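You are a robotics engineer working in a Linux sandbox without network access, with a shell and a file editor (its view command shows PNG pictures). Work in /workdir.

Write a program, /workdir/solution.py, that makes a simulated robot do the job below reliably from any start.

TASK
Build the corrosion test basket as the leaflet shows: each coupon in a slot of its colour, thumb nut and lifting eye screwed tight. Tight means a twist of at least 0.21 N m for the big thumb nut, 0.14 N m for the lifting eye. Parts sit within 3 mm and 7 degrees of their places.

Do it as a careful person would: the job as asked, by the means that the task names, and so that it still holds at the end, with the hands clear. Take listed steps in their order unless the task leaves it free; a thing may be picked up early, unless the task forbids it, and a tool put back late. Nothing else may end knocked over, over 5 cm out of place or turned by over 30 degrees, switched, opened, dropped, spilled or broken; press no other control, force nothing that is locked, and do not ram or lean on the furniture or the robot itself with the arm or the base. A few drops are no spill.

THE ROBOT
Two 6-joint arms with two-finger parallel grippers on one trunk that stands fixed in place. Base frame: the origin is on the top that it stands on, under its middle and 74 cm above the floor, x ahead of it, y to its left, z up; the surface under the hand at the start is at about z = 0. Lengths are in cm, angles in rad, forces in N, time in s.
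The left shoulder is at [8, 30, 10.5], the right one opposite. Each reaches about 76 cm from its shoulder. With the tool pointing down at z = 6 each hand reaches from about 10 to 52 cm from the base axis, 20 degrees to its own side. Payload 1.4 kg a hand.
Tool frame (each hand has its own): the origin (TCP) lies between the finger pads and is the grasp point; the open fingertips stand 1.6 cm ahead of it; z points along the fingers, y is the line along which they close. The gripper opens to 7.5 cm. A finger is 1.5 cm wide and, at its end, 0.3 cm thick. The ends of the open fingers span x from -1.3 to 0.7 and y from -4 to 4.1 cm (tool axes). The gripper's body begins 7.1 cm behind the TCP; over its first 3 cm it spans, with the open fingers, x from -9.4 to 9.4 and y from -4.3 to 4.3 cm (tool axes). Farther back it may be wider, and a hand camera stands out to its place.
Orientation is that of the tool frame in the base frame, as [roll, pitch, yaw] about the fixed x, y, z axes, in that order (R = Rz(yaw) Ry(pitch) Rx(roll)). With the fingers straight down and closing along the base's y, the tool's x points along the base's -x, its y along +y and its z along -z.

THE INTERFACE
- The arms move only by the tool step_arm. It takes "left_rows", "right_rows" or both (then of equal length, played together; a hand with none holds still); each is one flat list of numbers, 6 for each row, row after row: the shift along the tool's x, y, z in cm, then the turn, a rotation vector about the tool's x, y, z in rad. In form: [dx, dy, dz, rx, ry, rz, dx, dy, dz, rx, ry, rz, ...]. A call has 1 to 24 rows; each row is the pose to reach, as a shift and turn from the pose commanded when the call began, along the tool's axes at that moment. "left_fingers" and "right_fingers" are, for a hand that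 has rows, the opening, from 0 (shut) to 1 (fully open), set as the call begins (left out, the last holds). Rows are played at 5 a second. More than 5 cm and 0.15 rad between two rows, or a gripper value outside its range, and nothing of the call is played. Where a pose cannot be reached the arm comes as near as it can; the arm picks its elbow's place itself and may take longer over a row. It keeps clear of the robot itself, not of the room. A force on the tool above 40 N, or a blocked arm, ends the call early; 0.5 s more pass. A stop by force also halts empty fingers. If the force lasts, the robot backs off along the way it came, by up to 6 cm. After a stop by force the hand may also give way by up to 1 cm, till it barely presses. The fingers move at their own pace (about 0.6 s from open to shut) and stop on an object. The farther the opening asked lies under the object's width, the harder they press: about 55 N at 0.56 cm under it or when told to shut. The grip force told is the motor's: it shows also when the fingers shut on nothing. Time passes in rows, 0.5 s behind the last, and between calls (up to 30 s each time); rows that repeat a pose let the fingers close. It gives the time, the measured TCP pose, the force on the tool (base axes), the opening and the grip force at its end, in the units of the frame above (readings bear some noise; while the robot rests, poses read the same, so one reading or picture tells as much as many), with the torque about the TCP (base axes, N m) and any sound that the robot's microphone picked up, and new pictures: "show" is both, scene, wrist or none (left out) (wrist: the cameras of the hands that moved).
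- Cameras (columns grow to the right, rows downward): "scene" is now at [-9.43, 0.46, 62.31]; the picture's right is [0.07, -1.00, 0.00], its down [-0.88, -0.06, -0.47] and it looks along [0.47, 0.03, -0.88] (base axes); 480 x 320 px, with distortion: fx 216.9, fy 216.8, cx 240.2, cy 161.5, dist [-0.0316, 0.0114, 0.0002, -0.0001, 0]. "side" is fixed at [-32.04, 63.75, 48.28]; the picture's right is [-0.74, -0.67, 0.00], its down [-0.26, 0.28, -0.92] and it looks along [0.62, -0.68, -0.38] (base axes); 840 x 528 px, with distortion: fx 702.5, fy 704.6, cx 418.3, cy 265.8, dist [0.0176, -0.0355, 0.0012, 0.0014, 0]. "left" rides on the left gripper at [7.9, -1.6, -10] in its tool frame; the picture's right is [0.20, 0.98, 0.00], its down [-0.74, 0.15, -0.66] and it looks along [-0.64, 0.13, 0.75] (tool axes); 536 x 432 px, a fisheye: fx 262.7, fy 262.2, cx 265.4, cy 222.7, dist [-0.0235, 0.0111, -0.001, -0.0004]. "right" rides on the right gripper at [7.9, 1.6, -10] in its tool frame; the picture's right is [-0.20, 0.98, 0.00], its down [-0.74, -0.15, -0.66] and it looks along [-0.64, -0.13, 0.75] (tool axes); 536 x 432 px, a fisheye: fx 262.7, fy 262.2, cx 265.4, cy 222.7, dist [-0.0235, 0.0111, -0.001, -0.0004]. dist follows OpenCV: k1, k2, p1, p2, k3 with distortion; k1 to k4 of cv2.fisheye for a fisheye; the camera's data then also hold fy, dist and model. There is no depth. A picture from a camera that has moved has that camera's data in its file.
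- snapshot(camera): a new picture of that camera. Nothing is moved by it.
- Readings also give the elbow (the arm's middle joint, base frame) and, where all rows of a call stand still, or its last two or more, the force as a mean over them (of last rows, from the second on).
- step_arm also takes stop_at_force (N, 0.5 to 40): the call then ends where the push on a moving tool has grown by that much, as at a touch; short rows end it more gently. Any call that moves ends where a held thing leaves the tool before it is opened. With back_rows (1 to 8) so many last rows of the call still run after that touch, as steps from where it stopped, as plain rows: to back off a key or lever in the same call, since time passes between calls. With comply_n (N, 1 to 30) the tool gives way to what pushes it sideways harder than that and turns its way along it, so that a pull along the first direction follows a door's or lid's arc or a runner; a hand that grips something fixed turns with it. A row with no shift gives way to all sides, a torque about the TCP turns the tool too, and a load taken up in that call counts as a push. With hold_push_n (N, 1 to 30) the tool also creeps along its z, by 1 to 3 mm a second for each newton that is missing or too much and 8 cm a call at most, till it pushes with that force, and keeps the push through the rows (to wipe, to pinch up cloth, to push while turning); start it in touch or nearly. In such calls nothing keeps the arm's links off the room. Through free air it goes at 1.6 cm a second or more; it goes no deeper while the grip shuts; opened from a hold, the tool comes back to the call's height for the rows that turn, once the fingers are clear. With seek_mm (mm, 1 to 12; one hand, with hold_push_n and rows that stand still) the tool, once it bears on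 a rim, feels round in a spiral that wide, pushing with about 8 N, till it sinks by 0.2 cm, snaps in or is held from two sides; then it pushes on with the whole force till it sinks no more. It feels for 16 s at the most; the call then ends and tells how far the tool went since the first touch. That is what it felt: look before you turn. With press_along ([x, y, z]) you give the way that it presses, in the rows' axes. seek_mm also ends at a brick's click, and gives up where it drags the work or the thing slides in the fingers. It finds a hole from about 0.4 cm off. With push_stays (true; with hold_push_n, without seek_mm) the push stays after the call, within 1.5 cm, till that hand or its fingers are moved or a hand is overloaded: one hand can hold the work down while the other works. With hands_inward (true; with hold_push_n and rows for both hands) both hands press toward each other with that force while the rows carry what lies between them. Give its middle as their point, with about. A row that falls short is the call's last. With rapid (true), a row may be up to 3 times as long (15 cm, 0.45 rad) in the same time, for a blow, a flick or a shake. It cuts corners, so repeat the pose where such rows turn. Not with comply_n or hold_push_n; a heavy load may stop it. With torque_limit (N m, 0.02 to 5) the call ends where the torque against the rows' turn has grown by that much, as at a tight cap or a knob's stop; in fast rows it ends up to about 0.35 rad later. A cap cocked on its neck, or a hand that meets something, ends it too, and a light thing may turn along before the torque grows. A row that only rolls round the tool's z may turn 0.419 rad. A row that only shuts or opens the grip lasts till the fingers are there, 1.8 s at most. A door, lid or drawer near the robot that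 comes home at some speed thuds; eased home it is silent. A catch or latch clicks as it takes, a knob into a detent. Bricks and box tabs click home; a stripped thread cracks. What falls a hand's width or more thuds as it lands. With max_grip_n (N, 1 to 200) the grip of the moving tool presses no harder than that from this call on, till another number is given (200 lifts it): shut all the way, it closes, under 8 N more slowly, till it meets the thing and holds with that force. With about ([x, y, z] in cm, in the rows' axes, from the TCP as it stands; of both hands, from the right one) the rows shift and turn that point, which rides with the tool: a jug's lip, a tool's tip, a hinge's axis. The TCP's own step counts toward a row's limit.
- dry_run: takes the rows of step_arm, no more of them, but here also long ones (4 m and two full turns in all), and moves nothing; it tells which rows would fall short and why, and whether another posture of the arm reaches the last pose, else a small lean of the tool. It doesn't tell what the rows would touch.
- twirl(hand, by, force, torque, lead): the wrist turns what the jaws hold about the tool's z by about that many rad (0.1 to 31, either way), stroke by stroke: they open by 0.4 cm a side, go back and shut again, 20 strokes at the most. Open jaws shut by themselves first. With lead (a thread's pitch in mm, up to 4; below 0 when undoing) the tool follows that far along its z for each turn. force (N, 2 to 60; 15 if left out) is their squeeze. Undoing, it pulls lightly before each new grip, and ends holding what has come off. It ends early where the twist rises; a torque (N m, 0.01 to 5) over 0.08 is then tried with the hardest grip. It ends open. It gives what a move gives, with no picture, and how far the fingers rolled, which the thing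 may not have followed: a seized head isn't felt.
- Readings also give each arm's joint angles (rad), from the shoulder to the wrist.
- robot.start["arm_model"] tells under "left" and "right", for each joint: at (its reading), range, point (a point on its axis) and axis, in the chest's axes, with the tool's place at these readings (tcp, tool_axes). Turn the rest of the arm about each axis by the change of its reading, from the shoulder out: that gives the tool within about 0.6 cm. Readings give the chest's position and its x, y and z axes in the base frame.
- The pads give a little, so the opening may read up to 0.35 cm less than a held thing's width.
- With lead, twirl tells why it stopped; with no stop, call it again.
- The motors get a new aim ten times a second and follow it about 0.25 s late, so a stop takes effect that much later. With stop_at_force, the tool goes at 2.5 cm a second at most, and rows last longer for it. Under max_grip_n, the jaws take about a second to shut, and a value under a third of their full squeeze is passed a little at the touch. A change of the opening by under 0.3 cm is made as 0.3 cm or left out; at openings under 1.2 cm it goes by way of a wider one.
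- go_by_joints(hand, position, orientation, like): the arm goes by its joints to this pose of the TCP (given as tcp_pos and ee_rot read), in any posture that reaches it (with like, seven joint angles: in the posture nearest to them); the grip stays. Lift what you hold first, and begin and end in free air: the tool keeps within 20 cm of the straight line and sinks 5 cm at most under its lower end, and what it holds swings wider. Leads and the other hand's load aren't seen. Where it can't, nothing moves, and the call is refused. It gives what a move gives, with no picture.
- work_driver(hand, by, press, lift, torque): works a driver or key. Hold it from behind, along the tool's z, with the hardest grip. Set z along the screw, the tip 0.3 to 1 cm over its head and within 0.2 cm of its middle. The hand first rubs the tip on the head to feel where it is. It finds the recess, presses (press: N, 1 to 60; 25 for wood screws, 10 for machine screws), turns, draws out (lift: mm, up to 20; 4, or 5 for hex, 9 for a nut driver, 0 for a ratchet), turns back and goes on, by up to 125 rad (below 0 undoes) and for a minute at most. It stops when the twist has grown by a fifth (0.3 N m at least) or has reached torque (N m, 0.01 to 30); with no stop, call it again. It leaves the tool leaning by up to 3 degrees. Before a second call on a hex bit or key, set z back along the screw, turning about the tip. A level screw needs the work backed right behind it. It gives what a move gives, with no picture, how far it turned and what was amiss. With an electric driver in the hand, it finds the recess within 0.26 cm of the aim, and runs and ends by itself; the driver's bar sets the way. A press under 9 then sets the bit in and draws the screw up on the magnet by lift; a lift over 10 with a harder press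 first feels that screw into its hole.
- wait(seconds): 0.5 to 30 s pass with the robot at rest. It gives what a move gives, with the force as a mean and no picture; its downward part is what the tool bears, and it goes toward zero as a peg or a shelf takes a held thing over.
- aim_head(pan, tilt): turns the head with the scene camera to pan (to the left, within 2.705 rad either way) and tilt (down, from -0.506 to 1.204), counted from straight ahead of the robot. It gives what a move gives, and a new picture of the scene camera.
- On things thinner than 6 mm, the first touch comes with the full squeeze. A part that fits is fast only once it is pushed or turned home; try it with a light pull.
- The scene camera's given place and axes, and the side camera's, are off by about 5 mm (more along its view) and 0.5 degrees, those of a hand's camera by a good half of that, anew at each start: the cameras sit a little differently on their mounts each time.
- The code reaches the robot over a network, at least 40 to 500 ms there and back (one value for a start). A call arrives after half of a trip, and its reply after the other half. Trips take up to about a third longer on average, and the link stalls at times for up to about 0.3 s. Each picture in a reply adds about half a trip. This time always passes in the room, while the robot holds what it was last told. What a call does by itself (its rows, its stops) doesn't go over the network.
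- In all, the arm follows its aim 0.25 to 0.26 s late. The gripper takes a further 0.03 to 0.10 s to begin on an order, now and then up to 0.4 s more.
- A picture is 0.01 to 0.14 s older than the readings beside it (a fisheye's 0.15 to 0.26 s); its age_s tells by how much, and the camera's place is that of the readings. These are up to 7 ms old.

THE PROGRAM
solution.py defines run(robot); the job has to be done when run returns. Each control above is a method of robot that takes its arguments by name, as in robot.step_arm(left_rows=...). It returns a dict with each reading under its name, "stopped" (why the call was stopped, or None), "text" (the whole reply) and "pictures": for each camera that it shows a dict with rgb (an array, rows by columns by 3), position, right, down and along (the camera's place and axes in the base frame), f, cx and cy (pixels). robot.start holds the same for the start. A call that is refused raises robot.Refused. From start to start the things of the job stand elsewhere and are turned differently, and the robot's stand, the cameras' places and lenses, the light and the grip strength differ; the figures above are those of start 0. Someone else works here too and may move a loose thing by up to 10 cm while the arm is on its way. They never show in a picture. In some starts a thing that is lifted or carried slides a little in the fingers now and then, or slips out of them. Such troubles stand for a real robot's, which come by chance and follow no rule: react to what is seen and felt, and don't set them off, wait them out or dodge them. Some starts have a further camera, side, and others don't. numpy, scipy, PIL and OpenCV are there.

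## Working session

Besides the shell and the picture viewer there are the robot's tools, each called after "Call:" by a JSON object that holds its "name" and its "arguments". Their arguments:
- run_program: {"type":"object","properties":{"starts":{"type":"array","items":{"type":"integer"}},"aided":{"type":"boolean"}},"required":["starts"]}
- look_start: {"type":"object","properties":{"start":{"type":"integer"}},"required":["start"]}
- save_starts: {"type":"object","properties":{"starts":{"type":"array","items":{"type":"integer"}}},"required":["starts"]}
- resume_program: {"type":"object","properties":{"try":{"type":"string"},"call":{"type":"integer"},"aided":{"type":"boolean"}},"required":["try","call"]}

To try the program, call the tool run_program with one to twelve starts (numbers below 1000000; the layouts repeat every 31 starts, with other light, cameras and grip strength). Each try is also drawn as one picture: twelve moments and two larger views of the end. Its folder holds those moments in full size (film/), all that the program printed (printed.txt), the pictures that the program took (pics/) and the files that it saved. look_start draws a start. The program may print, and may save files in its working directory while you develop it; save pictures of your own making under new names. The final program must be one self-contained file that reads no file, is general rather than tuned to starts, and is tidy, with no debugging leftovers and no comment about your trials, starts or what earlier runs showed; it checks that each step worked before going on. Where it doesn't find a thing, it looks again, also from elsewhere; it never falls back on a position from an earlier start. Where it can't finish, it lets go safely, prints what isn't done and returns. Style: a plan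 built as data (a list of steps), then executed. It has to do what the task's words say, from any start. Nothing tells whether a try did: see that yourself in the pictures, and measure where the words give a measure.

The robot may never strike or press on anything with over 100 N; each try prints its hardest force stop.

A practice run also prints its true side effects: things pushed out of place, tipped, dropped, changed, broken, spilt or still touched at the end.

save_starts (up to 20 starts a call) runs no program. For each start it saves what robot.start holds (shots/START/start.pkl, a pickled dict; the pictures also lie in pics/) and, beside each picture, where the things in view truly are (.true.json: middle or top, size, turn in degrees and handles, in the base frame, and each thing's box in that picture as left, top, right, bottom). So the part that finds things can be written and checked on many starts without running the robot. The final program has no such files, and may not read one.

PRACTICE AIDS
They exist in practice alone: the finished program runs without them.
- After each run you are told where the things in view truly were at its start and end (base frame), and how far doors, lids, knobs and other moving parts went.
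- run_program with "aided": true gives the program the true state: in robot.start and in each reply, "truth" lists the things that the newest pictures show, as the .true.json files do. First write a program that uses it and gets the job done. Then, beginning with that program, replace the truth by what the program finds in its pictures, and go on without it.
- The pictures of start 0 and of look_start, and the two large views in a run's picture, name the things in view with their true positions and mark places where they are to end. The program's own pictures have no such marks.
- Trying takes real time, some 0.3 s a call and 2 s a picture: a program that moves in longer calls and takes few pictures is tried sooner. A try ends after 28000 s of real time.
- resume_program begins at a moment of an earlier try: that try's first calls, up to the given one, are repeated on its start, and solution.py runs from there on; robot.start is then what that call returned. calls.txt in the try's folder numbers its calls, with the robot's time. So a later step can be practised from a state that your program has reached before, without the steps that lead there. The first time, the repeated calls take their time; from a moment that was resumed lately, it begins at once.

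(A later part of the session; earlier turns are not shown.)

```bash
cd /workdir; cp -r src scratch/src_033; ls runs | tail -15; grep -a "TROUBLE\|FAIL" runs/033_start*/log.txt | cut -c1-220
```

```text
032_start126
032_start127
032_start128
033_start115
033_start119
033_start120
033_start128
033_start129
033_start130
033_start131
033_start132
033_start133
033_start134
033_start135
033_start136
runs/033_start129/log.txt:[ 206  402.9] TROUBLE the left arm was stopped: stopped in row 3 (left hand): the held thing left the tool; the commanded pose is now the measured one
runs/033_start129/log.txt:[ 263  551.7] TROUBLE cannot find the coupon 5
runs/033_start129/log.txt:[ 344  749.4] TROUBLE cannot find the coupon 5
runs/033_start129/log.txt:[ 417  913.9] TROUBLE cannot find the coupon 5
runs/033_start129/log.txt:[ 487 1095.2] TROUBLE cannot find the coupon 5
runs/033_start129/log.txt:[ 551 1250.7] TROUBLE cannot find the coupon 5
runs/033_start129/log.txt:[ 611 1396.8] TROUBLE cannot find the coupon 5
runs/033_start129/log.txt:[ 683 1542.3] TROUBLE cannot get hold of the coupon 5
runs/033_start130/log.txt:[ 179  399.0] TROUBLE the coupon 2 is not seen in its place
runs/033_start130/log.txt:[ 200  442.5] TROUBLE the coupon 2 is not seen in its place
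runs/033_start130/log.txt:[ 204  453.7] TROUBLE the left arm was stopped: out of reach
runs/033_start130/log.txt:[ 213  487.2] TROUBLE the right arm was stopped: out of reach
runs/033_start130/log.txt:[ 222  518.9] TROUBLE the left arm was stopped: out of reach
runs/033_start130/log.txt:[ 226  526.1] TROUBLE the left arm was stopped: out of reach
runs/033_start130/log.txt:[ 230  532.3] TROUBLE the left arm was stopped: out of reach
runs/033_start130/log.txt:[ 234  539.1] TROUBLE the left arm was stopped: out of reach
runs/033_start130/log.txt:[ 238  546.7] TROUBLE the left arm was stopped: out of reach
runs/033_start130/log.txt:[ 242  553.7] TROUBLE the left arm was stopped: out of reach
runs/033_start133/log.txt:[  56  171.4] TROUBLE the right arm was stopped: out of reach
runs/033_start133/log.txt:[  67  203.4] TROUBLE the left arm was stopped: out of reach
runs/033_start133/log.txt:[  71  211.5] TROUBLE the left arm was stopped: out of reach
runs/033_start135/log.txt:[ 130  284.5] TROUBLE the sleeve is not seen in its place
runs/033_start135/log.txt:[ 151  323.7] TROUBLE the sleeve is not seen in its place
runs/033_start135/log.txt:[ 329  799.7] TROUBLE cannot get hold of the sleeve
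runs/033_start135/log.txt:[ 507 1279.1] TROUBLE cannot get hold of the sleeve
runs/033_start135/log.txt:[ 685 1755.4] TROUBLE cannot get hold of the sleeve
runs/033_start135/log.txt:[ 863 2236.0] TROUBLE cannot get hold of the sleeve
runs/033_start135/log.txt:[1040 2717.0] TROUBLE cannot get hold of the sleeve
runs/033_start135/log.txt:[1218 3199.2] TROUBLE cannot get hold of the sleeve
runs/033_start135/log.txt:[1343 3508.0] TROUBLE the right arm was stopped: stopped in row 19 (right hand): the held thing left the tool; the commanded pose is now the measured one
runs/033_start135/log.txt:[1581 4029.2] TROUBLE the coupon 1 does not go into its place
runs/033_start135/log.txt:[1693 4308.5] TROUBLE the left arm was stopped: stopped in row 20 (left hand): the held thing left the tool; the commanded pose is now the measured one
runs/033_start135/log.txt:[1749 4463.0] TROUBLE the fingers missed the coupon 1
runs/033_start135/log.txt:[1781 4560.4] TROUBLE no grip suits the coupon 1
runs/033_start135/log.txt:[1808 4649.2] TROUBLE no grip suits the coupon 1
runs/033_start135/log.txt:[1965 5049.8] TROUBLE no grip suits the coupon 1
runs/033_start135/log.txt:[2055 5296.2] TROUBLE no grip suits the coupon 1
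runs/033_start135/log.txt:[2146 5503.7] TROUBLE the coupon 1 is not seen in its place
runs/033_start135/log.txt:[2196 5648.6] TROUBLE no grip suits the coupon 1
runs/033_start136/log.txt:[ 449  859.7] TROUBLE the right arm was stopped: out of reach
runs/033_start136/log.txt:[ 460  893.7] TROUBLE the left arm was stopped: out of reach
runs/033_start136/log.txt:[ 469  926.2] TROUBLE the right arm was stopped: out of reach
runs/033_start136/log.txt:[ 481  962.0] TROUBLE the left arm was stopped: out of reach
```

```bash
cd /workdir; cat src/j_skills.py src/k_job.py
```

```text
# ---------------------------------------------------------------- handling the parts

# Places to try around a seat. They reach farther along x, the way in which a part can slide between the fingers.
PECKS = [AXIS] * 2 + sorted((polar(0.1 * np.sqrt(i), 2.4 * i) for i in range(2, 90)),
                            key=lambda place: np.hypot(place[0], 2 * place[1]))[:30]
PITCH, RACK_DEPTH = 0.125, 1.4
ATTEMPTS = 10
WIGGLES = np.array([0, 2, -2, 4, -4, 6, -6, 9, -9]) * DEG


class Builder:
    """Carries out the steps of the plan."""

    def __init__(self, robot, plan):
        self.bench, self.plan = Bench(robot), plan
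        self.eyes, self.planner = Eyes(self.bench), Planner(self.bench)
        self.things, self.arms = self.bench.things, list(self.bench.arms.values())
        self.backdrop = None

    # ------------------------------------------------------------ finding things

    def calibrate(self, step):
        """Finds how the cameras sit on the hands, and takes the arms out of the head's view."""
        for arm in self.arms:
            if not arm.parked:
                if not self.eyes.find_mount(arm, arm.look()):
                    self.eyes.find_mount(arm, arm.look())
                arm.follow(np.linspace(arm.joints, PARKED * [0, 1, 1, 1, 1, 1], 6)[1:])
                self.bench.park(arm)

    def find(self, step):
        """Finds everything, has a close look at it, and numbers the coupons like the slots of their colours."""
        self.survey([name for name in LOOKS if name not in self.things or not self.things[name].sighted])
        small = sorted(("sleeve", "nut", "eye"), key=lambda name: -self.things[name].middle[1])
        left = [name for name in small if self.things[name].middle[1] > 0]
        orders = {}
        for name in ["keeper", "carrier", "foot", *left, "rack", *small[len(left):]]:
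            arm, view = self.locate(self.things[name])
            self.note_clutter()
            if name in ("carrier", "rack"):
                orders[name] = self.sort_by_metal(arm, view, self.things[name])
        coupons = [thing for thing in self.things.values() if thing.kind == "coupon"]
        for slot, seat in zip(orders["carrier"], [coupons[i].local for i in orders["rack"]]):
            coupons[slot].local = seat

    def note_clutter(self):
        """Takes for clutter whatever the head saw at first and no thing accounts for."""
        self.backdrop.explain(BASES + [row for thing in self.things.values() for row in thing.blocks()])
        self.bench.clutter = self.backdrop.clutter()

    def sort_by_metal(self, arm, view, thing):
        """The numbers of the two copper, the two brass and the two steel slots or coupons."""
        tints = self.eyes.tints(arm, view, thing)
        for arm, T in self.planner.viewpoints(thing, self.arms)[1:5] + [(None, None)]:
            redness, greenness = tints.T
            by_redness = np.argsort(-redness)
            order = sorted(by_redness[:4], key=lambda i: greenness[i] - redness[i]) + list(by_redness[4:])
            distinct = -np.diff(redness[by_redness])[3] > 0.25 and np.diff((greenness - redness)[order])[1] > 0.08
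            if distinct and np.isfinite(tints).all():
                return [int(i) for pair in np.reshape(order, (3, 2)) for i in sorted(pair)]
            if arm:
                self.bench.go(arm, T)
                view = self.eyes.look(arm, thing)
                if self.eyes.see(arm, view, thing):
                    fresh = self.eyes.tints(arm, view, thing)
                    tints = np.where(np.isnan(fresh), tints, fresh)
        raise Trouble(f"cannot tell the colours on the {thing.name}")

    def survey(self, names, doubted=()):
        """Finds these things roughly by their colours, less readily at the doubted places."""
        missing, best = list(names), {name: (0.2, None) for name in names}
        for number, survey in enumerate(self.eyes.outlooks()):
            known = [thing for thing in self.things.values() if thing.root.name not in missing]
            survey.explain([row for thing in known for row in thing.blocks()])
            for name in list(missing):
                discs = [part for part in self.bench.family(self.things[name]) if part.kind in ("carrier", "keeper")] \
                    if name == "foot" and name in self.things else []
                for T, likeness in survey.candidates(name, max([part.middle[2] for part in discs], default=None)):
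                    likeness *= 0.5 ** sum(norm(T[:2, 3] - place) < 2.5 for place in doubted)
                    if likeness > best[name][0]:
                        best[name] = likeness, T @ at(0, 0, 0, yaw_of(self.things[name].pose) if discs else 0)
                if best[name][1] is not None:
                    thing = self.bench.add(name, at_rest(name, best[name][1])[0])
                    survey.explain([row for member in self.bench.family(thing) for row in member.blocks()])
                if best[name][0] > 0.5:
                    missing.remove(name)
            if number == 0 and len(names) == len(LOOKS):
                self.backdrop = Survey(survey.view)
                self.note_clutter()
            if not missing:
                break
        lost = [name for name in names if best[name][1] is None]
        if lost:
            raise Trouble("cannot find the " + ", ".join(lost))

    def look_at(self, thing, arms, tries=2):
        """Looks at a thing from above, and from elsewhere if it is not seen. Returns the arm and its view, or None."""
        for arm, T in self.planner.viewpoints(thing, arms)[:tries]:
            self.bench.go(arm, T, None if self.bench.borne_by(arm) else Arm.OPEN)
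            view = self.eyes.look(arm, thing)
            if self.eyes.see(arm, view, thing):
                return arm, view
            if self.eyes.survey().is_bare(thing.middle):
                break
        return None

    def locate(self, thing):
        """Has a close look at a thing on the bench, and searches for it if it is not where it was."""
        doubted = []
        for attempt in range(5):
            if attempt and thing.kind in RESTS:
                return self.hunt(thing)
            if attempt:
                self.survey([thing.name], doubted[1:])
            seen = self.look_at(thing, self.arms)
            if seen:
                return seen
            doubted.append(thing.middle[:2])
        raise Trouble(f"cannot make out the {thing.name}")

    def inspect(self, thing, xy):
        """Looks at a place from two sides. Returns an arm and its view if the small part is there, however it lies."""
        flat = np.array([row for row in self.bench.obstacles(but=[thing]) if max(row[3:5]) > 5 and 0.5 < row[6] < 4])
        tops = [0.0, *flat[distances(np.r_[xy, 1.0], flat) < 4, 6]]
        self.bench.add(thing.name, at_rest(thing.kind, at(*xy, max(tops)))[0])
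        surveys = []
        for arm, T in self.planner.viewpoints(thing, self.arms)[:2]:
            self.bench.go(arm, T, Arm.OPEN)
            surveys.append(self.eyes.single_out(self.eyes.survey(arm), thing, 0.25))
        T, match = Silhouettes(thing.kind, surveys).find(xy, tops, 4.0) if surveys else (None, 0.0)
        if match < 0.3:
            return None
        self.bench.add(thing.name, T)
        view = surveys[-1].view
        return (arm, view) if self.eyes.see(arm, view, thing) else self.look_at(thing, self.arms)

    def hunt(self, thing):
        """Searches the bench for a small part, by the patches of its colours. If that is in vain, its note stays."""
        noted, last, tried = (thing.local, thing.bearer, thing.posture), thing.middle, []
        for number, survey in enumerate(self.eyes.outlooks()):
            self.eyes.single_out(survey, thing, 0.5)
            places = patches(survey, thing.kind, last, None if number else self.backdrop)[:2 if number else 3]
            for xy in places + [last[:2]]:
                if all(norm(xy - other) > 3 for other in tried):
                    tried.append(xy)
                    seen = self.inspect(thing, xy)
                    if seen:
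                        return seen
                    thing.local, thing.bearer, thing.posture = noted
        raise Trouble(f"cannot find the {thing.name}")

    def review(self):
        """Finds again whatever has left its place on the bench."""
        scene = self.eyes.survey()
        gone = [thing for thing in self.bench.borne_by(None) if scene.is_bare(thing.middle)]
        large = [thing.name for thing in gone if thing.kind not in RESTS]
        if large:
            self.survey(large)
        for thing in gone:
            self.locate(thing)

    # ------------------------------------------------------------ taking and leaving

    def pick(self, thing, grip):
        """Takes hold of a thing and lifts it, unless it turns out to be elsewhere."""
        arm, handle, planned = grip.arm, grip.handle, thing.pose
        arm.handle, rise = handle, 3.0 if thing.lying else handle.hover
        target = inv(grip.bearer.pose) @ grip.goal if grip.bearer else grip.goal
        self.bench.go(arm, moved(planned @ grip.hold, rise * UP), handle.width + 1.8)
        if not self.eyes.see(arm, self.eyes.look(arm, thing), thing.root):
            self.locate(thing.root)
            return
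        change = twist(inv(planned) @ thing.pose)
        if norm(change[:3]) > 1.2 or norm(change[3:]) > 0.2:
            return
        T = thing.pose @ grip.hold
        if not arm.aim_known:
            arm.settle(moved(T, rise * UP), PAD, 1.0)
        arm.straight(moved(T, handle.press * UP), moved(T, rise * UP), pace=0.8)
        arm.settle(moved(T, handle.press * UP), PAD, 0.15)
        if handle.press:
            arm.straight(moved(T, -handle.press * UP), moved(T, handle.press * UP), pace=0.3)
        arm.fingers(0, handle.squeeze, 5)
        thing.origin = thing.local if thing.bearer else thing.grounded, thing.bearer
        thing.target = target, grip.bearer
        off = twist(inv(arm.pose) @ thing.pose @ grip.hold) * [1, 0, 1, 0, 1, 0]
        thing.local, thing.bearer, arm.load = pose(off[:3], off[3:]) @ inv(grip.hold), arm, handle.weight
        if not handle.fits(arm.gap):
            raise Trouble(f"the fingers missed the {thing.name}")
        arm.straight(moved(arm.pose, 3.0 * UP), pace=0.7)

    def check_hold(self, thing):
        """Makes sure that the hand still has the thing, and sees how. Returns the picture."""
        arm = thing.bearer
        view = arm.look()
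        if not arm.handle.fits(arm.gap):
            raise Trouble(f"the {thing.name} has slipped out of the fingers")
        self.eyes.see(arm, view, thing)
        return view

    def let_go(self, thing):
        """Opens the fingers where the thing rests at its target, and backs away."""
        arm, handle, T = thing.bearer, thing.bearer.handle, thing.bearer.pose
        arm.load = 0.0
        arm.play([arm.command_for(arm.joints)[0]] * 2)
        arm.fingers(handle.width + 0.9, rows=2)
        thing.local, thing.bearer = thing.target
        self.bench.withdraw(arm, T, handle.hover)

    def put_down(self, thing):
        """Leaves a held thing at its target, which is a seat in the rack or a place on the bench."""
        arm, (goal, bearer) = thing.bearer, thing.target
        if bearer:
            self.insert(thing, RACK_DEPTH)
            self.let_go(thing)
            return
        self.bench.go(arm, moved(goal, 3.0 * UP) @ inv(thing.local))
        self.check_hold(thing)
        T = goal @ inv(thing.local)
        arm.straight(moved(T, -0.25 * UP), moved(T, 3.0 * UP), pace=0.5)
        self.let_go(thing)
        self.locate(self.bench.add(thing.name, goal))

    def fetch(self, step):
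        """Takes the step's part in a grip that suits its place, after putting it down more handily if need be."""
        thing, base = self.things[step.part], self.things[step.on]
        for _ in range(8):
            if thing.held and thing.target[1] is base:
                T = self.planner.as_held(thing, base.pose @ step.seat, step.depth + 0.8)
                if T is not None:
                    thing.target = inv(base.pose) @ T, base
                    return
                thing.target = thing.origin
            if thing.held:
                self.put_down(thing)
            self.review()
            grip = self.planner.choose(thing, Goal(base.pose @ step.seat, base, step.depth + 0.8))
            if not grip.merit:
                self.locate(thing.root)
                raise Trouble(f"no grip suits the {thing.name}")
            self.pick(thing, grip)
        raise Trouble(f"cannot get hold of the {thing.name}")

    # ------------------------------------------------------------ putting together

    def take_aim(self, thing, depth):
        """Sees the held part and its place in one picture, and brings it over that place."""
        arm, (seat, base) = thing.bearer, thing.target
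        before = base.pose
        for T in self.planner.aiming_poses(arm, thing, base.pose @ seat @ at(0, 0, depth))[:3]:
            self.bench.go(arm, T)
            if self.eyes.see(arm, self.check_hold(thing), base.root):
                break
        else:
            if not self.look_at(base.root, [arm]):
                self.locate(base.root)
        if norm((base.pose - before)[:3, 3]) > 2.0:
            raise Trouble(f"the {base.name} has been moved")
        self.bench.approach(arm, base.pose @ seat @ at(0, 0, depth + 1.0) @ inv(thing.local))

    def push_to(self, arm, thing, seat, height, pace):
        """Lowers the held part along the upright of its seat; returns by how much it stays above that height."""
        start, end = (seat @ at(0, 0, z) @ inv(thing.local) for z in (thing.height_over(seat), height))
        arm.straight(end, start, pace)
        return thing.height_over(seat) - height

    def enter(self, arm, thing, seat, height):
        """Holds the part just above the height at which it meets its guide, and tries whether it goes in.

        A hand that is held level gives way too easily to push the part down a chamfer, so it rubs it in."""
        T = seat @ at(0, 0, height + 0.35) @ inv(thing.local)
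        arm.straight(T, pace=1.0)
        arm.settle(T, thing.local[:3, 3], 0.1)
        deep, least = (1.4, 0.62) if height > 3 else (1.0, 0.38)
        if self.push_to(arm, thing, seat, height - deep, 0.25) > deep - least and T[2, 2] > -0.7:
            arm.rub(moved(T, -(deep + 0.35) * UP))
        return thing.height_over(seat) < height - least

    def insert(self, thing, depth, catch=0.0):
        """Lowers the held part into its place; where it does not go in at once, tries a little to each side.

        A part that meets the rim too early has slid down in the fingers. One that binds well down the rod
        slides home when they ease."""
        arm, (seat, base), slid = thing.bearer, thing.target, False
        for attempt, peck in enumerate(PECKS):
            if attempt in (0, 1, 6, 18) or slid:
                self.take_aim(thing, depth)
            goal = moved(base.pose @ seat, apply(at(0, 0, 0, closing_yaw(arm.pose)), peck))
            if self.enter(arm, thing, goal, depth):
                break
            early = thing.height_over(goal) - depth
            slid = 0.25 < early < 0.9
            if slid:
                thing.local = inv(arm.pose) @ moved(thing.pose, -early * UP)
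            self.push_to(arm, thing, goal, depth + 0.8, 0.6)
        else:
            raise Trouble(f"the {thing.name} does not go into its place")
        for height in np.arange(depth - 3.5, catch + 0.9, -2.5):
            short = self.push_to(arm, thing, goal, height, 0.8)
            if short > 1.0 and not catch and height + short < depth - 2.5:
                return
            if short > 1.0:
                raise Trouble(f"the {thing.name} sticks on the rod")
        if catch:
            goal = next((goal @ at(0, 0, 0, yaw) for yaw in WIGGLES
                         if self.enter(arm, thing, goal @ at(0, 0, 0, yaw), catch)), goal)
        if self.push_to(arm, thing, goal, -0.45, 0.5) > (1.1 if catch else 1.5):
            raise Trouble(f"the {thing.name} does not go home")

    def confirm(self, arm, thing):
        """Makes sure that the thing is in its place; every other time that it is not seen there, searches for it."""
        if not (self.eyes.see(arm, arm.look(), thing) or self.look_at(thing, [arm], 3)):
            thing.mishaps += 1
            if thing.kind in RESTS and thing.mishaps % 2 == 0:
                self.hunt(thing)
            raise Trouble(f"the {thing.name} is not seen in its place")

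    def fit(self, step):
        """Puts a part in its place."""
        thing = self.things[step.part]
        if thing.bearer is not self.things[step.on]:
            self.fetch(step)
            self.insert(thing, step.depth, step.catch)
            self.let_go(thing)
        self.confirm(min(self.arms, key=lambda arm: arm.parked), thing)

    def sweep(self, arm, frame, hold, start, end):
        """Takes the tool round the upright of frame, from one angle to another."""
        angles = np.linspace(start, end, int(abs(end - start) / 0.3) + 2)[1:]
        arm.follow([arm.solve(frame @ at(0, 0, 0, angle) @ hold) for angle in angles], rapid=True)

    def screw(self, step):
        """Screws the part down in half turns, with smaller steps as the twist rises, until it is well past tight."""
        thing, base = self.things[step.part], self.things[step.on]
        grip = self.planner.stroke(thing, base.pose @ step.seat)
        if not grip.merit:
            raise Trouble(f"no hand can turn the {thing.name}")
        arm, hold, facing = grip.arm, grip.hold, closing_yaw(grip.hold)
        arm.handle = grip.handle
        angle = wrap(yaw_of(inv(step.seat) @ thing.local) - facing, PI) if thing.kind == "eye" else PI / 2
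        self.bench.go(arm, base.pose @ step.seat @ at(0, 0, 0, angle) @ hold, STROKE_GAP)
        if not self.eyes.see(arm, arm.look(), base):
            self.locate(base)
            raise Trouble(f"the {base.name} is not where it was")
        frame, torque, strained = base.pose @ step.seat, step.torque, 0.0
        arm.settle(frame @ at(0, 0, 0, angle) @ hold, PAD)
        for _ in range(int(2 * step.depth / PITCH) + 8):
            arm.fingers(0, 60, 3)
            while angle > 1e-6 - PI / 2:
                turn = min(PI / 6 if torque < 0.5 * step.torque else 0.14, angle + PI / 2)
                self.sweep(arm, frame, hold, angle, angle - turn)
                angle, torque = angle - turn, arm.twisting()
                thing.local = at(*thing.local[:3, 3], yaw_of(step.seat) + facing + angle)
                strained = (strained + turn) * (torque > 1.2 * step.torque)
                if strained > 0.2 and (torque > step.torque + 0.15 or strained > 1.0):
                    arm.fingers(STROKE_GAP, rows=2)
                    thing.local[:3, 3] = step.seat[:3, 3]
                    self.bench.withdraw(arm, arm.pose, 3.0)
                    base.sighted = False  # The twist may have turned it on the bench.
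                    return self.confirm(arm, thing)
            arm.fingers(STROKE_GAP, rows=2)
            self.sweep(arm, frame, hold, angle, PI / 2)
            angle = PI / 2
        raise Trouble(f"the {thing.name} does not get tight")

    def stand(self, step):
        """Stands the foot where the hands can work on it, after making room for it if need be."""
        foot, rest = self.things[step.part], self.plan[self.plan.index(step) + 1:]
        for attempt in range(8):
            thing = self.bench.held()
            if thing:
                self.put_down(thing)
            if thing is foot:
                return
            self.review()
            grip, cost = self.planner.station(rest)
            in_the_way = self.planner.clearing(rest) if cost > 20 and attempt < 4 else None
            if not in_the_way and not grip:
                return
            self.pick(*in_the_way or (foot, grip))
        raise Trouble("cannot get hold of the foot")

    # ------------------------------------------------------------ carrying out a step

    def recover(self, step):
        """Gets the hands clear after a mishap, and finds out what has become of the part that was held."""
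        thing, arm = self.bench.held(), min(self.arms, key=lambda arm: arm.parked)
        places = [(local, bearer, bearer.pose @ local if bearer else local)
                  for local, bearer in ((thing.target, thing.origin) if thing else ())]
        under = [place for place in places if norm((place[2] - thing.pose)[:2, 3]) < 3.0]
        if thing and arm.handle.fits(arm.gap):
            rise = places[0][2][2, 3] + step.depth + 1.0 - thing.pose[2, 3]
            if under and rise > 0:
                arm.straight(moved(arm.pose, rise * UP), pace=0.8)
            return
        if thing:
            fallen, arm.load = at_rest(thing.kind, at(*thing.middle[:2], 0, yaw_of(thing.pose)))[0], 0.0
            thing.local, thing.bearer = under[0][:2] if under else (fallen, None)
            thing.mishaps += 1
            if thing.bearer is None:
                self.bench.add(thing.name, thing.local)
        if arm.handle and not arm.parked:
            arm.fingers(max(arm.gap, arm.handle.width + 1.2))
            self.bench.withdraw(arm, arm.pose, arm.handle.hover)
        if thing and thing.kind in RESTS:
            if not (under and (thing.bearer is None or thing.mishaps % 2) and self.look_at(thing, [arm])):
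                self.hunt(thing)
        elif thing and not (under and self.look_at(thing, [arm])):
            self.locate(self.bench.add(thing.name, fallen))

    def perform(self, step):
        """Carries out a step, and tries again after a mishap."""
        for attempt in range(ATTEMPTS):
            try:
                if attempt:
                    self.recover(step)
                return getattr(self, step.action)(step)
            except Trouble:
                if attempt == ATTEMPTS - 1:
                    raise

    def finish(self, step):
        """Puts back whatever is still held, and takes both hands away."""
        thing = self.bench.held()
        if thing:
            thing.target = thing.origin
            self.put_down(thing)
        for arm in self.arms:
            self.bench.park(arm)


# ---------------------------------------------------------------- the plan

class Step:
    """One thing to do. seat is the part's place on the part that it goes on.

    It meets its guide at depth above the seat, and a pin or the rods' tips at catch above it."""

    def __init__(self, action, part, on=None, seat=None, depth=0.0, catch=0.0, torque=None):
        self.action, self.part, self.on, self.seat = action, part, on, seat
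        self.depth, self.catch, self.torque = depth, catch, torque


PLAN = [
    Step("calibrate", "cameras"),
    Step("find", "parts"),
    Step("stand", "foot"),
    Step("fit", "carrier", "foot", at(0, 0, 1.5), depth=13.3, catch=1.5),
    Step("fit", "sleeve", "foot", at(0, 0, 5.1), depth=9.7),
    *[Step("fit", f"coupon {i + 1}", "carrier", at(*polar(SLOT_RADIUS, i * PI / 3, 0.4), i * PI / 3), depth=1.4)
      for i in range(6)],
    *[Step("fit", f"guard rod {i + 1}", "carrier", at(*polar(HOLE_RADIUS, angle, 0.4)), depth=1.4)
      for i, angle in enumerate(HOLE_ANGLES)],
    Step("fit", "keeper", "foot", at(0, 0, 9.1), depth=5.7, catch=0.9),
    Step("fit", "washer", "foot", at(0, 0, 11.5), depth=3.3),
    Step("fit", "nut", "foot", at(0, 0, 12.85), depth=1.95),
    Step("screw", "nut", "foot", at(0, 0, 12.0), depth=0.85, torque=0.21),
    Step("fit", "eye", "foot", at(0, 0, 14.1), depth=0.7),
    Step("screw", "eye", "foot", at(0, 0, 13.6), depth=0.5, torque=0.14),
]
CLEAR_HANDS = Step("finish", "hands")


def run(robot):
    builder, to_do = Builder(robot, PLAN), list(PLAN)
    try:
        while to_do:
            builder.perform(to_do[0])
            del to_do[0]
        print("The basket is built, with the thumb nut and the lifting eye tight.")
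    except Trouble as trouble:
        print(f"Stopped: {trouble}. Not done: " + ", ".join(f"{step.action} {step.part}" for step in to_do) + ".")
    try:
        builder.perform(CLEAR_HANDS)
    except Trouble as trouble:
        print(f"The hands are not clear: {trouble}.")
```

```bash
cd /workdir; cat src/f_arm.py src/g_bench.py
```

```text
# ---------------------------------------------------------------- calibration and motion

class Trouble(Exception):
    """A step did not work out."""


class Calibration:
    """A Kalman filter over both arms' errors and the places of the large things that their cameras see.

    An arm has six joint offsets, three joint compliances and six errors of its camera's mount."""

    ARM_SPREAD = np.r_[[1.5 * DEG] * 6, 0.1 * DEG, 0.15 * DEG, 0.6 * DEG, 0.16, 0.16, 0.32, [0.004] * 3]
    ARM_MEAN = np.r_[[0] * 6, 0.08 * DEG, 0.1 * DEG, 0.7 * DEG, [0] * 6]
    PLAY = np.diag(np.square([0.09, 0.09, 0.07, 0.003, 0.003, 0.003]))
    LANDMARKS = ("foot", "carrier", "keeper", "rack")

    def __init__(self):
        self.slots = {"left": np.arange(15), "right": np.arange(15, 30)}
        self.slots.update({name: 30 + 3 * i + np.arange(3) for i, name in enumerate(self.LANDMARKS)})
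        self.state = np.r_[self.ARM_MEAN, self.ARM_MEAN, np.zeros(12)]
        self.covariance = np.diag(np.r_[self.ARM_SPREAD, self.ARM_SPREAD, np.ones(12)] ** 2)

    def joint_errors(self, side, q, state=None):
        x = (self.state if state is None else state)[self.slots[side]]
        return x[:6] + (x[6:9] * gravity_torques(q)) @ np.eye(6)[1:4]

    def mount_error(self, side, state=None):
        x = (self.state if state is None else state)[self.slots[side]]
        return pose(x[9:12], x[12:])

    def landmark(self, name, state=None):
        x, y, yaw = (self.state if state is None else state)[self.slots[name]]
        return at(x, y, 0, yaw)

    def put(self, name, T, spread=(1.0, 1.0, 0.3)):
        """Starts afresh with a landmark that is new or has moved."""
        slot = self.slots[name]
        self.state[slot] = T[0, 3], T[1, 3], yaw_of(T)
        self.covariance[slot, :] = self.covariance[:, slot] = 0
        self.covariance[slot, slot] = np.square(spread)

    def jacobian(self, predict, slots):
        back, J = inv(predict(self.state)), np.zeros((6, len(self.state)))
        for i in slots:
            J[:, i] = twist(back @ predict(self.state + 1e-5 * (np.arange(len(self.state)) == i))) / 1e-5
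        return J

    def update(self, predict, slots, seen, information, noise, gate=60.0):
        """Takes in that the pose predict(state) was seen; False, and no change, where the two cannot agree."""
        noise = np.linalg.inv(information + 1e-3 * np.eye(6)) + noise
        before = self.state
        for _ in range(2):
            J = self.jacobian(predict, slots)
            surprise = twist(inv(predict(self.state)) @ seen) + J @ (self.state - before)
            expected = J @ self.covariance @ J.T + noise
            gain = self.covariance @ J.T @ np.linalg.inv(expected)
            self.state = before + gain @ surprise
        if surprise @ np.linalg.solve(expected, surprise) > gate:
            self.state = before
            return False
        self.covariance = self.covariance - gain @ expected @ gain.T
        return True


class Arm:
    """One arm. Poses given to it and told by it are true ones: the calibration is applied here."""

    FRICTION = np.array([5, 9, 10, 10, 9, 6]) * 1e-3
    DITHER = np.array([5, 10, -12, 12, 10, 8]) * 1e-3
    STIFFNESS = np.array([80, 80, 80, 10, 10, 10])
    OPEN = 7.5

    def __init__(self, robot, side, calibration):
        self.robot, self.side, self.calibration = robot, side, calibration
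        self.take_in(robot.start)
        self.mount = inv(forward(side, self.read)) @ View(robot.start["pictures"][side]).pose
        self.aim, self.aim_known = self.read, False
        self.droop, self.load, self.parked = np.zeros(6), 0.0, False
        self.handle, self.shunned = None, []

    def take_in(self, reply):
        T = np.eye(4)
        T[:3, :3] = Rotation.from_euler("xyz", reply[self.side + "_ee_rot"]).as_matrix()
        T[:3, 3] = reply[self.side + "_tcp_pos"]
        self.read = inverse(self.side, T)
        self.gap = reply[self.side + "_finger_gap"]
        self.force = np.array(reply[self.side + "_ft_force"])
        self.torque = np.array(reply[self.side + "_wrist_torque"])

    @property
    def joints(self):
        return self.read + self.calibration.joint_errors(self.side, self.read)

    @property
    def pose(self):
        return forward(self.side, self.joints)

    def camera(self, state=None):
        q = self.read + self.calibration.joint_errors(self.side, self.read, state)
        return forward(self.side, q) @ self.mount @ self.calibration.mount_error(self.side, state)

    def look(self):
        view = View(self.robot.snapshot(camera=self.side)["pictures"][self.side])
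        view.pose = self.camera()
        return view

    def reading_for(self, q):
        return q - self.calibration.joint_errors(self.side, q)

    def slack(self, T):
        """How far the joints stay inside their limits at tool pose T, or a stack of poses.

        It is below zero out of reach, and next to none near a posture that the arm has failed to get to."""
        q = self.reading_for(inverse(self.side, T))
        slack = np.minimum(q - JOINT_LOW, JOINT_HIGH - q).min(-1)
        for other in self.shunned:
            slack = np.minimum(slack, np.maximum(np.linalg.norm((q - other) * JOINT_LEVERS, axis=-1) / 10 - 0.5, 0.01))
        return slack

    def solve(self, T):
        if self.slack(T) < -0.02:
            raise Trouble(f"the {self.side} arm cannot reach a pose")
        return inverse(self.side, T)

    def rows_to(self, start, end, turn):
        """Joint angles from start to end, in steps that are short enough for a row each."""
        rows = np.array([start, end])
        while True:
            poses = forward(self.side, rows)
            steps = np.array([twist(inv(A) @ B) for A, B in zip(poses, poses[1:])])
            if (np.linalg.norm(steps.reshape(-1, 2, 3), axis=2) < [4.5, turn]).all():
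                return list(rows[1:])
            rows = np.linspace(start, end, len(rows) + 1)

    def play(self, commands, opening=None, **options):
        """Sends joint commands as rows."""
        commands = np.r_[[self.aim], np.clip(commands, JOINT_LOW + 0.002, JOINT_HIGH - 0.002)]
        turn = 0.4 if options.get("rapid") else 0.135
        rows = [row for start, end in zip(commands, commands[1:]) for row in self.rows_to(start, end, turn)]
        if opening is not None:
            options[self.side + "_fingers"] = float(np.clip(opening / self.OPEN, 0, 1))
        for first in range(0, len(rows), 24):
            chunk, back = rows[first:first + 24], inv(forward(self.side, self.aim))
            flat = [float(x) for T in forward(self.side, chunk) for x in twist(back @ T)]
            try:
                reply = self.robot.step_arm(**{self.side + "_rows": flat}, **options)
            except self.robot.Refused as refusal:
                raise Trouble(f"a move of the {self.side} arm was refused: {refusal}") from refusal
            self.take_in(reply)
            self.aim = chunk[-1]
            if reply["stopped"] or "out of reach" in reply["text"]:
                self.shunned += [] if reply["stopped"] else [commands[-1]]
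                self.aim, self.aim_known = self.read, False
                raise Trouble(f"the {self.side} arm was stopped: {reply['stopped'] or 'out of reach'}")

    def command_for(self, path, push=0.0):
        """The joint commands under which the arm, with its load and a downward push, rests at these true angles."""
        path = np.atleast_2d(path)
        heights = forward(self.side, (path[:, None] + 1e-4 * np.eye(7, 6)).reshape(-1, 6))[:, 2, 3].reshape(-1, 7)
        sag = (self.load - push) * (heights[:, :6] - heights[:, 6:]) / 1e-4 / 100 / self.STIFFNESS
        return self.reading_for(path) + sag + self.droop

    def follow(self, path, push=0.0, **options):
        """Goes through true joint angles, leading each joint by what its friction holds back."""
        wanted = self.command_for(path, push)
        led = wanted + self.FRICTION * np.clip(np.diff(np.r_[[self.joints], path], axis=0) / 0.001, -1, 1)
        self.play(np.r_[led, led[-1:], wanted[-1:]], **options)

    def straight(self, T, start=None, pace=1.5, **options):
        """Moves the tool along a straight line, pace cm a row."""
        start = self.pose if start is None else start
        step = twist(inv(start) @ T)
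        count = int(max(norm(step[:3]) / pace, norm(step[3:]) / (0.05 * pace))) + 1
        self.follow([self.solve(between(start, T, (i + 1) / count)) for i in range(count)], **options)

    def rub(self, T):
        """Circles closely about a pose, pushing down lightly."""
        self.follow([self.solve(moved(T, polar(0.15 * (i < 12), i * PI / 3))) for i in range(13)], push=1.6)

    def miss(self, T, point):
        """How far a point that rides with the tool is from where tool pose T would have it."""
        return apply(self.pose, point) - apply(T, point)

    def settle(self, T, point=AXIS, within=0.12, tries=2):
        """Shakes the joints out of their friction, ever less, until the point is where tool pose T has it."""
        wanted = self.solve(T)
        for _ in range(tries + (not self.aim_known)):
            askew = norm(twist(inv(T) @ self.pose)[3:])
            if self.aim_known and norm(self.miss(T, point) * [1, 1, 0.5]) < within and askew < 0.2 * within:
                return
            shakes = [size * (-1) ** i * self.DITHER for i, size in enumerate(np.linspace(2.4, 0.6, 7))] + [0]
            self.play([self.command_for(wanted)[0] + shake for shake in shakes])
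            if self.aim_known:
                self.droop = np.clip(self.droop + 0.6 * (wanted - self.joints), -0.04, 0.04)
            else:
                self.aim, self.aim_known, self.droop = self.read, True, np.zeros(6)

    def twisting(self):
        """The clockwise torque that the hand exerts: the mean of the reading and of what the roll joint's lag tells."""
        return (self.torque[2] + (self.read[5] - self.aim[5] - self.FRICTION[5]) * self.STIFFNESS[5]) / 2

    def fingers(self, opening, force=200, rows=3):
        self.play([self.aim] * rows, opening, max_grip_n=force)


# ---------------------------------------------------------------- what is on the bench

RACK_SEATS = {
    **{f"coupon {i + 1}": ("coupon", at(4.2 * i - 10.5, 3.0, 0.4, PI / 2)) for i in range(6)},
    **{f"guard rod {i + 1}": ("guard", at(2.1 + 4.2 * i, -3.2, 0.4)) for i in range(3)},
    "washer": ("washer", at(-10.5, -3.2, 2.8)),
}
BENCH_TOP, MAST = (*cylinder(200, -5, 0), 0), (*cylinder(3.2, 0, 60, -1.0), 0)
# The bases of the mast and of the arms.
BASES = [(*cylinder(5.4, 0, 5.5), 0), (*cylinder(4.4, 0, 12), 0)] + [
    row for x, y, _ in SHOULDERS.values()
    for row in ((*cylinder(5.0, 0, 15, x, y), 0), (x, y, 3.7, 10.1, 0, 0, 0.4, 0))]
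# What stands on the bench besides the parts is low; farther ahead stand leaflets, which are taller and lean back.
CLUTTER_HEIGHT, LEAFLETS_FROM, LEAFLET_HEIGHT, LEAFLET_LEAN = 17.0, 42.0, 30.0, 0.4
PARKED = np.array([1.5, 0.0, 1.35, 1.3, 0, 0])
UPPER_ARMS = {side: (*cylinder(3.8, 0, 42, x, y + 2 * np.sign(y)), 0) for side, (x, y, _) in SHOULDERS.items()}
MARGINS = (3.0, 2.2, 1.2, 0.7, 0.3)


class Bench:
    """The arms, the things as last seen, and ways to move among them."""

    def __init__(self, robot):
        self.robot = robot
        self.calibration = Calibration()
        self.arms = {side: Arm(robot, side, self.calibration) for side in SHOULDERS}
        self.things = {}
        self.clutter = np.full(MAP.shape[:2], 99.0)
        self.random = np.random.default_rng(0)

    def add(self, name, T):
        """Notes a thing that rests on the bench, roughly in the pose T."""
        thing = self.things[name] = self.things.get(name) or Thing(name, name, T)
        thing.local, thing.bearer, thing.sighted = T, None, False
        thing.posture = inv(at(*thing.middle[:2], 0, yaw_of(T))) @ T
        if name in Calibration.LANDMARKS:
            self.calibration.put(name, T)
        if name == "rack" and "washer" not in self.things:
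            self.things.update({part: Thing(part, kind, seat, thing) for part, (kind, seat) in RACK_SEATS.items()})
        return thing

    def borne_by(self, bearer):
        return [thing for thing in self.things.values() if thing.bearer is bearer]

    def held(self):
        return next((thing for thing in self.things.values() if thing.held), None)

    def family(self, thing):
        return [thing] + [member for child in self.borne_by(thing) for member in self.family(child)]

    def load_of(self, arm):
        return [member for held in self.borne_by(arm) for member in self.family(held)]

    def obstacles(self, arm=None, but=()):
        """The blocks that are in the way, with the parked arm if they are asked for the other one."""
        standing = [thing for thing in self.things.values() if thing not in but and thing.root.bearer is None]
        parked = [(*cylinder(7.5, 0, 42, x, y), 0) for side, (x, y, _) in SHOULDERS.items() if arm and side != arm.side]
        return np.array([BENCH_TOP, MAST] + BASES + parked + [row for thing in standing for row in thing.blocks()])

    def balls(self, arm, gap):
        """The hand and what it holds as balls in the tool's axes."""
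        balls = [hand_balls(arm.side, gap)]
        for thing in self.load_of(arm):
            own = thing.balls()
            balls.append(np.c_[apply(inv(arm.pose) @ thing.pose, own[:, :3]), own[:, 3]])
        return np.concatenate(balls)

    def room(self, poses, balls, blocks):
        """For each pose, how far each ball stays from the blocks and the clutter."""
        points = balls[:, :3] @ np.swapaxes(poses[:, :3, :3], 1, 2) + poses[:, None, :3, 3]
        low, high = points.min((0, 1)) - 5, points.max((0, 1)) + 5
        size = blocks[:, 2:5].sum(1)[:, None]
        near = ((blocks[:, :2] + size > low[:2]) & (blocks[:, :2] - size < high[:2])).all(1) & (blocks[:, 6] > low[2])
        x, y, z = np.moveaxis(points, -1, 0)
        footing = np.stack([np.clip(LEAFLETS_FROM, x - LEAFLET_LEAN * np.abs(z), x), y], -1)
        above = z - np.where(x > LEAFLETS_FROM, LEAFLET_HEIGHT, CLUTTER_HEIGHT)
        free = np.hypot(self.clutter[cells_of(footing)], np.maximum(above, 0))
        if near.any():
            free = np.minimum(free, distances(points.astype(np.float32), blocks[near].astype(np.float32)).min(2))
        return free - balls[:, 3]

    def leeway(self, poses, balls):
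        """For each pose, less than 1 where the hand comes so near the robot's bases that the arm may balk."""
        points = balls[:, :3] @ np.swapaxes(poses[:, :3, :3], 1, 2) + poses[:, None, :3, 3]
        room = distances(points.astype(np.float32), np.array(BASES, np.float32)).min(2) - balls[:, 3]
        return np.interp(room.min(1), (2, 5), (0.6, 1))

    def route(self, arm, goal, gap, margin):
        """Joint angles to pass on the way to the tool pose goal: straight there, or by way of places higher up.

        The way keeps the margin from everything, except near its ends. None if there is no such way."""
        balls, blocks = self.balls(arm, gap), self.obstacles(arm)
        first, last = arm.joints, arm.solve(goal)
        ends = forward(arm.side, [first, last])
        room = self.room(ends, balls, blocks)

        def free(a, b):
            count = int(norm((b - a) * JOINT_LEVERS) / 1.0) + 2
            poses = forward(arm.side, np.linspace(a, b, count))
            away = np.linalg.norm(poses[:, None, :3, 3] - ends[:, :3, 3], axis=2)
            needed = np.minimum(margin, (np.minimum(room, 1.0).min(1) - 0.2 + 0.09 * margin * away).min(1))
            return all((self.room(poses[i::4], balls, blocks).min(1) >= needed[i::4]).all()
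                       for i in range(min(4, count)))

        def above(T, q, rise):
            for lean in (0, 10, 20, 30, 45, 60):
                raised = moved(T, rise * UP)
                raised[:3, :3] = pose(rotvec=polar(lean * DEG, q[0] - PI / 2))[:3, :3] @ T[:3, :3]
                if arm.slack(raised) > 0.05:
                    return [inverse(arm.side, raised)]
            return []

        def anywhere(q):
            turn = q[0] + self.random.normal(0, 0.3)
            place = SHOULDERS[arm.side] + polar(self.random.uniform(18, 42), turn, self.random.uniform(4, 20))
            T = tool(place, turn + self.random.uniform(-1, 1), self.random.uniform(0.3, 0.9))
            return [inverse(arm.side, T)] if arm.slack(T) > 0.05 else []

        if free(first, last):
            return [last]
        outs, ins = [first], [last]
        for rise in (2, 4, 7, 11, 16, 22) + (None,) * 60:
            for near, far, T in ((outs, ins, ends[0]), (ins, outs, ends[1])):
                for q in above(T, near[0], rise) if rise else anywhere(near[0]):
                    parent = next((way for way in near if free(way[-6:], q)), None)
                    if parent is None:
                        continue
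                    near.append(np.r_[parent, q])
                    for other in far:
                        if free(q, other[-6:]):
                            a, b = (near[-1], other) if near is outs else (other, near[-1])
                            return list(a.reshape(-1, 6)[1:]) + list(b.reshape(-1, 6)[::-1])
        return None

    def make_way_for(self, arm):
        for other in self.arms.values():
            if other is not arm:
                self.park(other)

    def go(self, arm, goal, opening=None):
        """Brings the tool to the pose goal, clear of everything, with the other arm out of the way."""
        self.make_way_for(arm)
        self.travel(arm, goal, opening)

    def travel(self, arm, goal, opening=None, widest=2.2):
        routes = (self.route(arm, goal, max(arm.gap, opening or 0), margin) for margin in MARGINS if margin <= widest)
        route, path, last = next(filter(None, routes), None), [], arm.joints
        if route is None:
            arm.shunned.append(arm.reading_for(arm.solve(goal)))
            raise Trouble(f"the {arm.side} arm finds no free way")
        for q in route:
            count = int(norm((q - last) * JOINT_LEVERS) / (3.0 if arm.load > 8 else 5.5)) + 2
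            path += list(last + np.outer(0.5 - 0.5 * np.cos(np.arange(1, count + 1) * PI / count), q - last))
            last = q
        arm.parked = False
        arm.follow(np.array(path), opening=opening)

    def approach(self, arm, goal):
        """A short move, in a straight line if nothing is in the way."""
        self.make_way_for(arm)
        start = arm.pose
        poses = np.array([between(start, goal, share) for share in np.linspace(0, 1, 12)])
        if arm.slack(poses).min() > 0 and self.room(poses, self.balls(arm, arm.gap), self.obstacles(arm)).min() > 0.1:
            if norm(goal[:3, 3] - start[:3, 3]) > 1.5:
                arm.straight(goal)
        else:
            self.travel(arm, goal, widest=1.2)

    def withdraw(self, arm, T, rise):
        """Takes the open fingers off what they held at the tool pose T: upward, or backward if that is freer."""
        balls, blocks, options = self.balls(arm, arm.gap), self.obstacles(arm), []
        for way in (UP, UP - T[:3, 2], -T[:3, 2], -T[:3, 2] * [1, 1, 0] + 0.01 * UP):
            poses = np.array([moved(T, way / norm(way) * far) for far in np.linspace(0.3, rise, 8)])
            poses = poses[np.cumprod(arm.slack(poses) > 0) > 0]
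            if len(poses):
                room = self.room(poses, balls, blocks).min(1)
                merit = min(room.min(), 0.25) * 10 + min(room[-1], 1.0) + len(poses) / 8 - 0.05 * len(options)
                options.append((merit, poses[-1]))
        if options:
            arm.straight(max(options, key=lambda option: option[0])[1], T, pace=0.8)

    def park(self, arm):
        if not arm.parked:
            self.travel(arm, forward(arm.side, PARKED * [1 if arm.side == "left" else -1, 1, 1, 1, 1, 1]), widest=3.0)
            arm.parked = True
```

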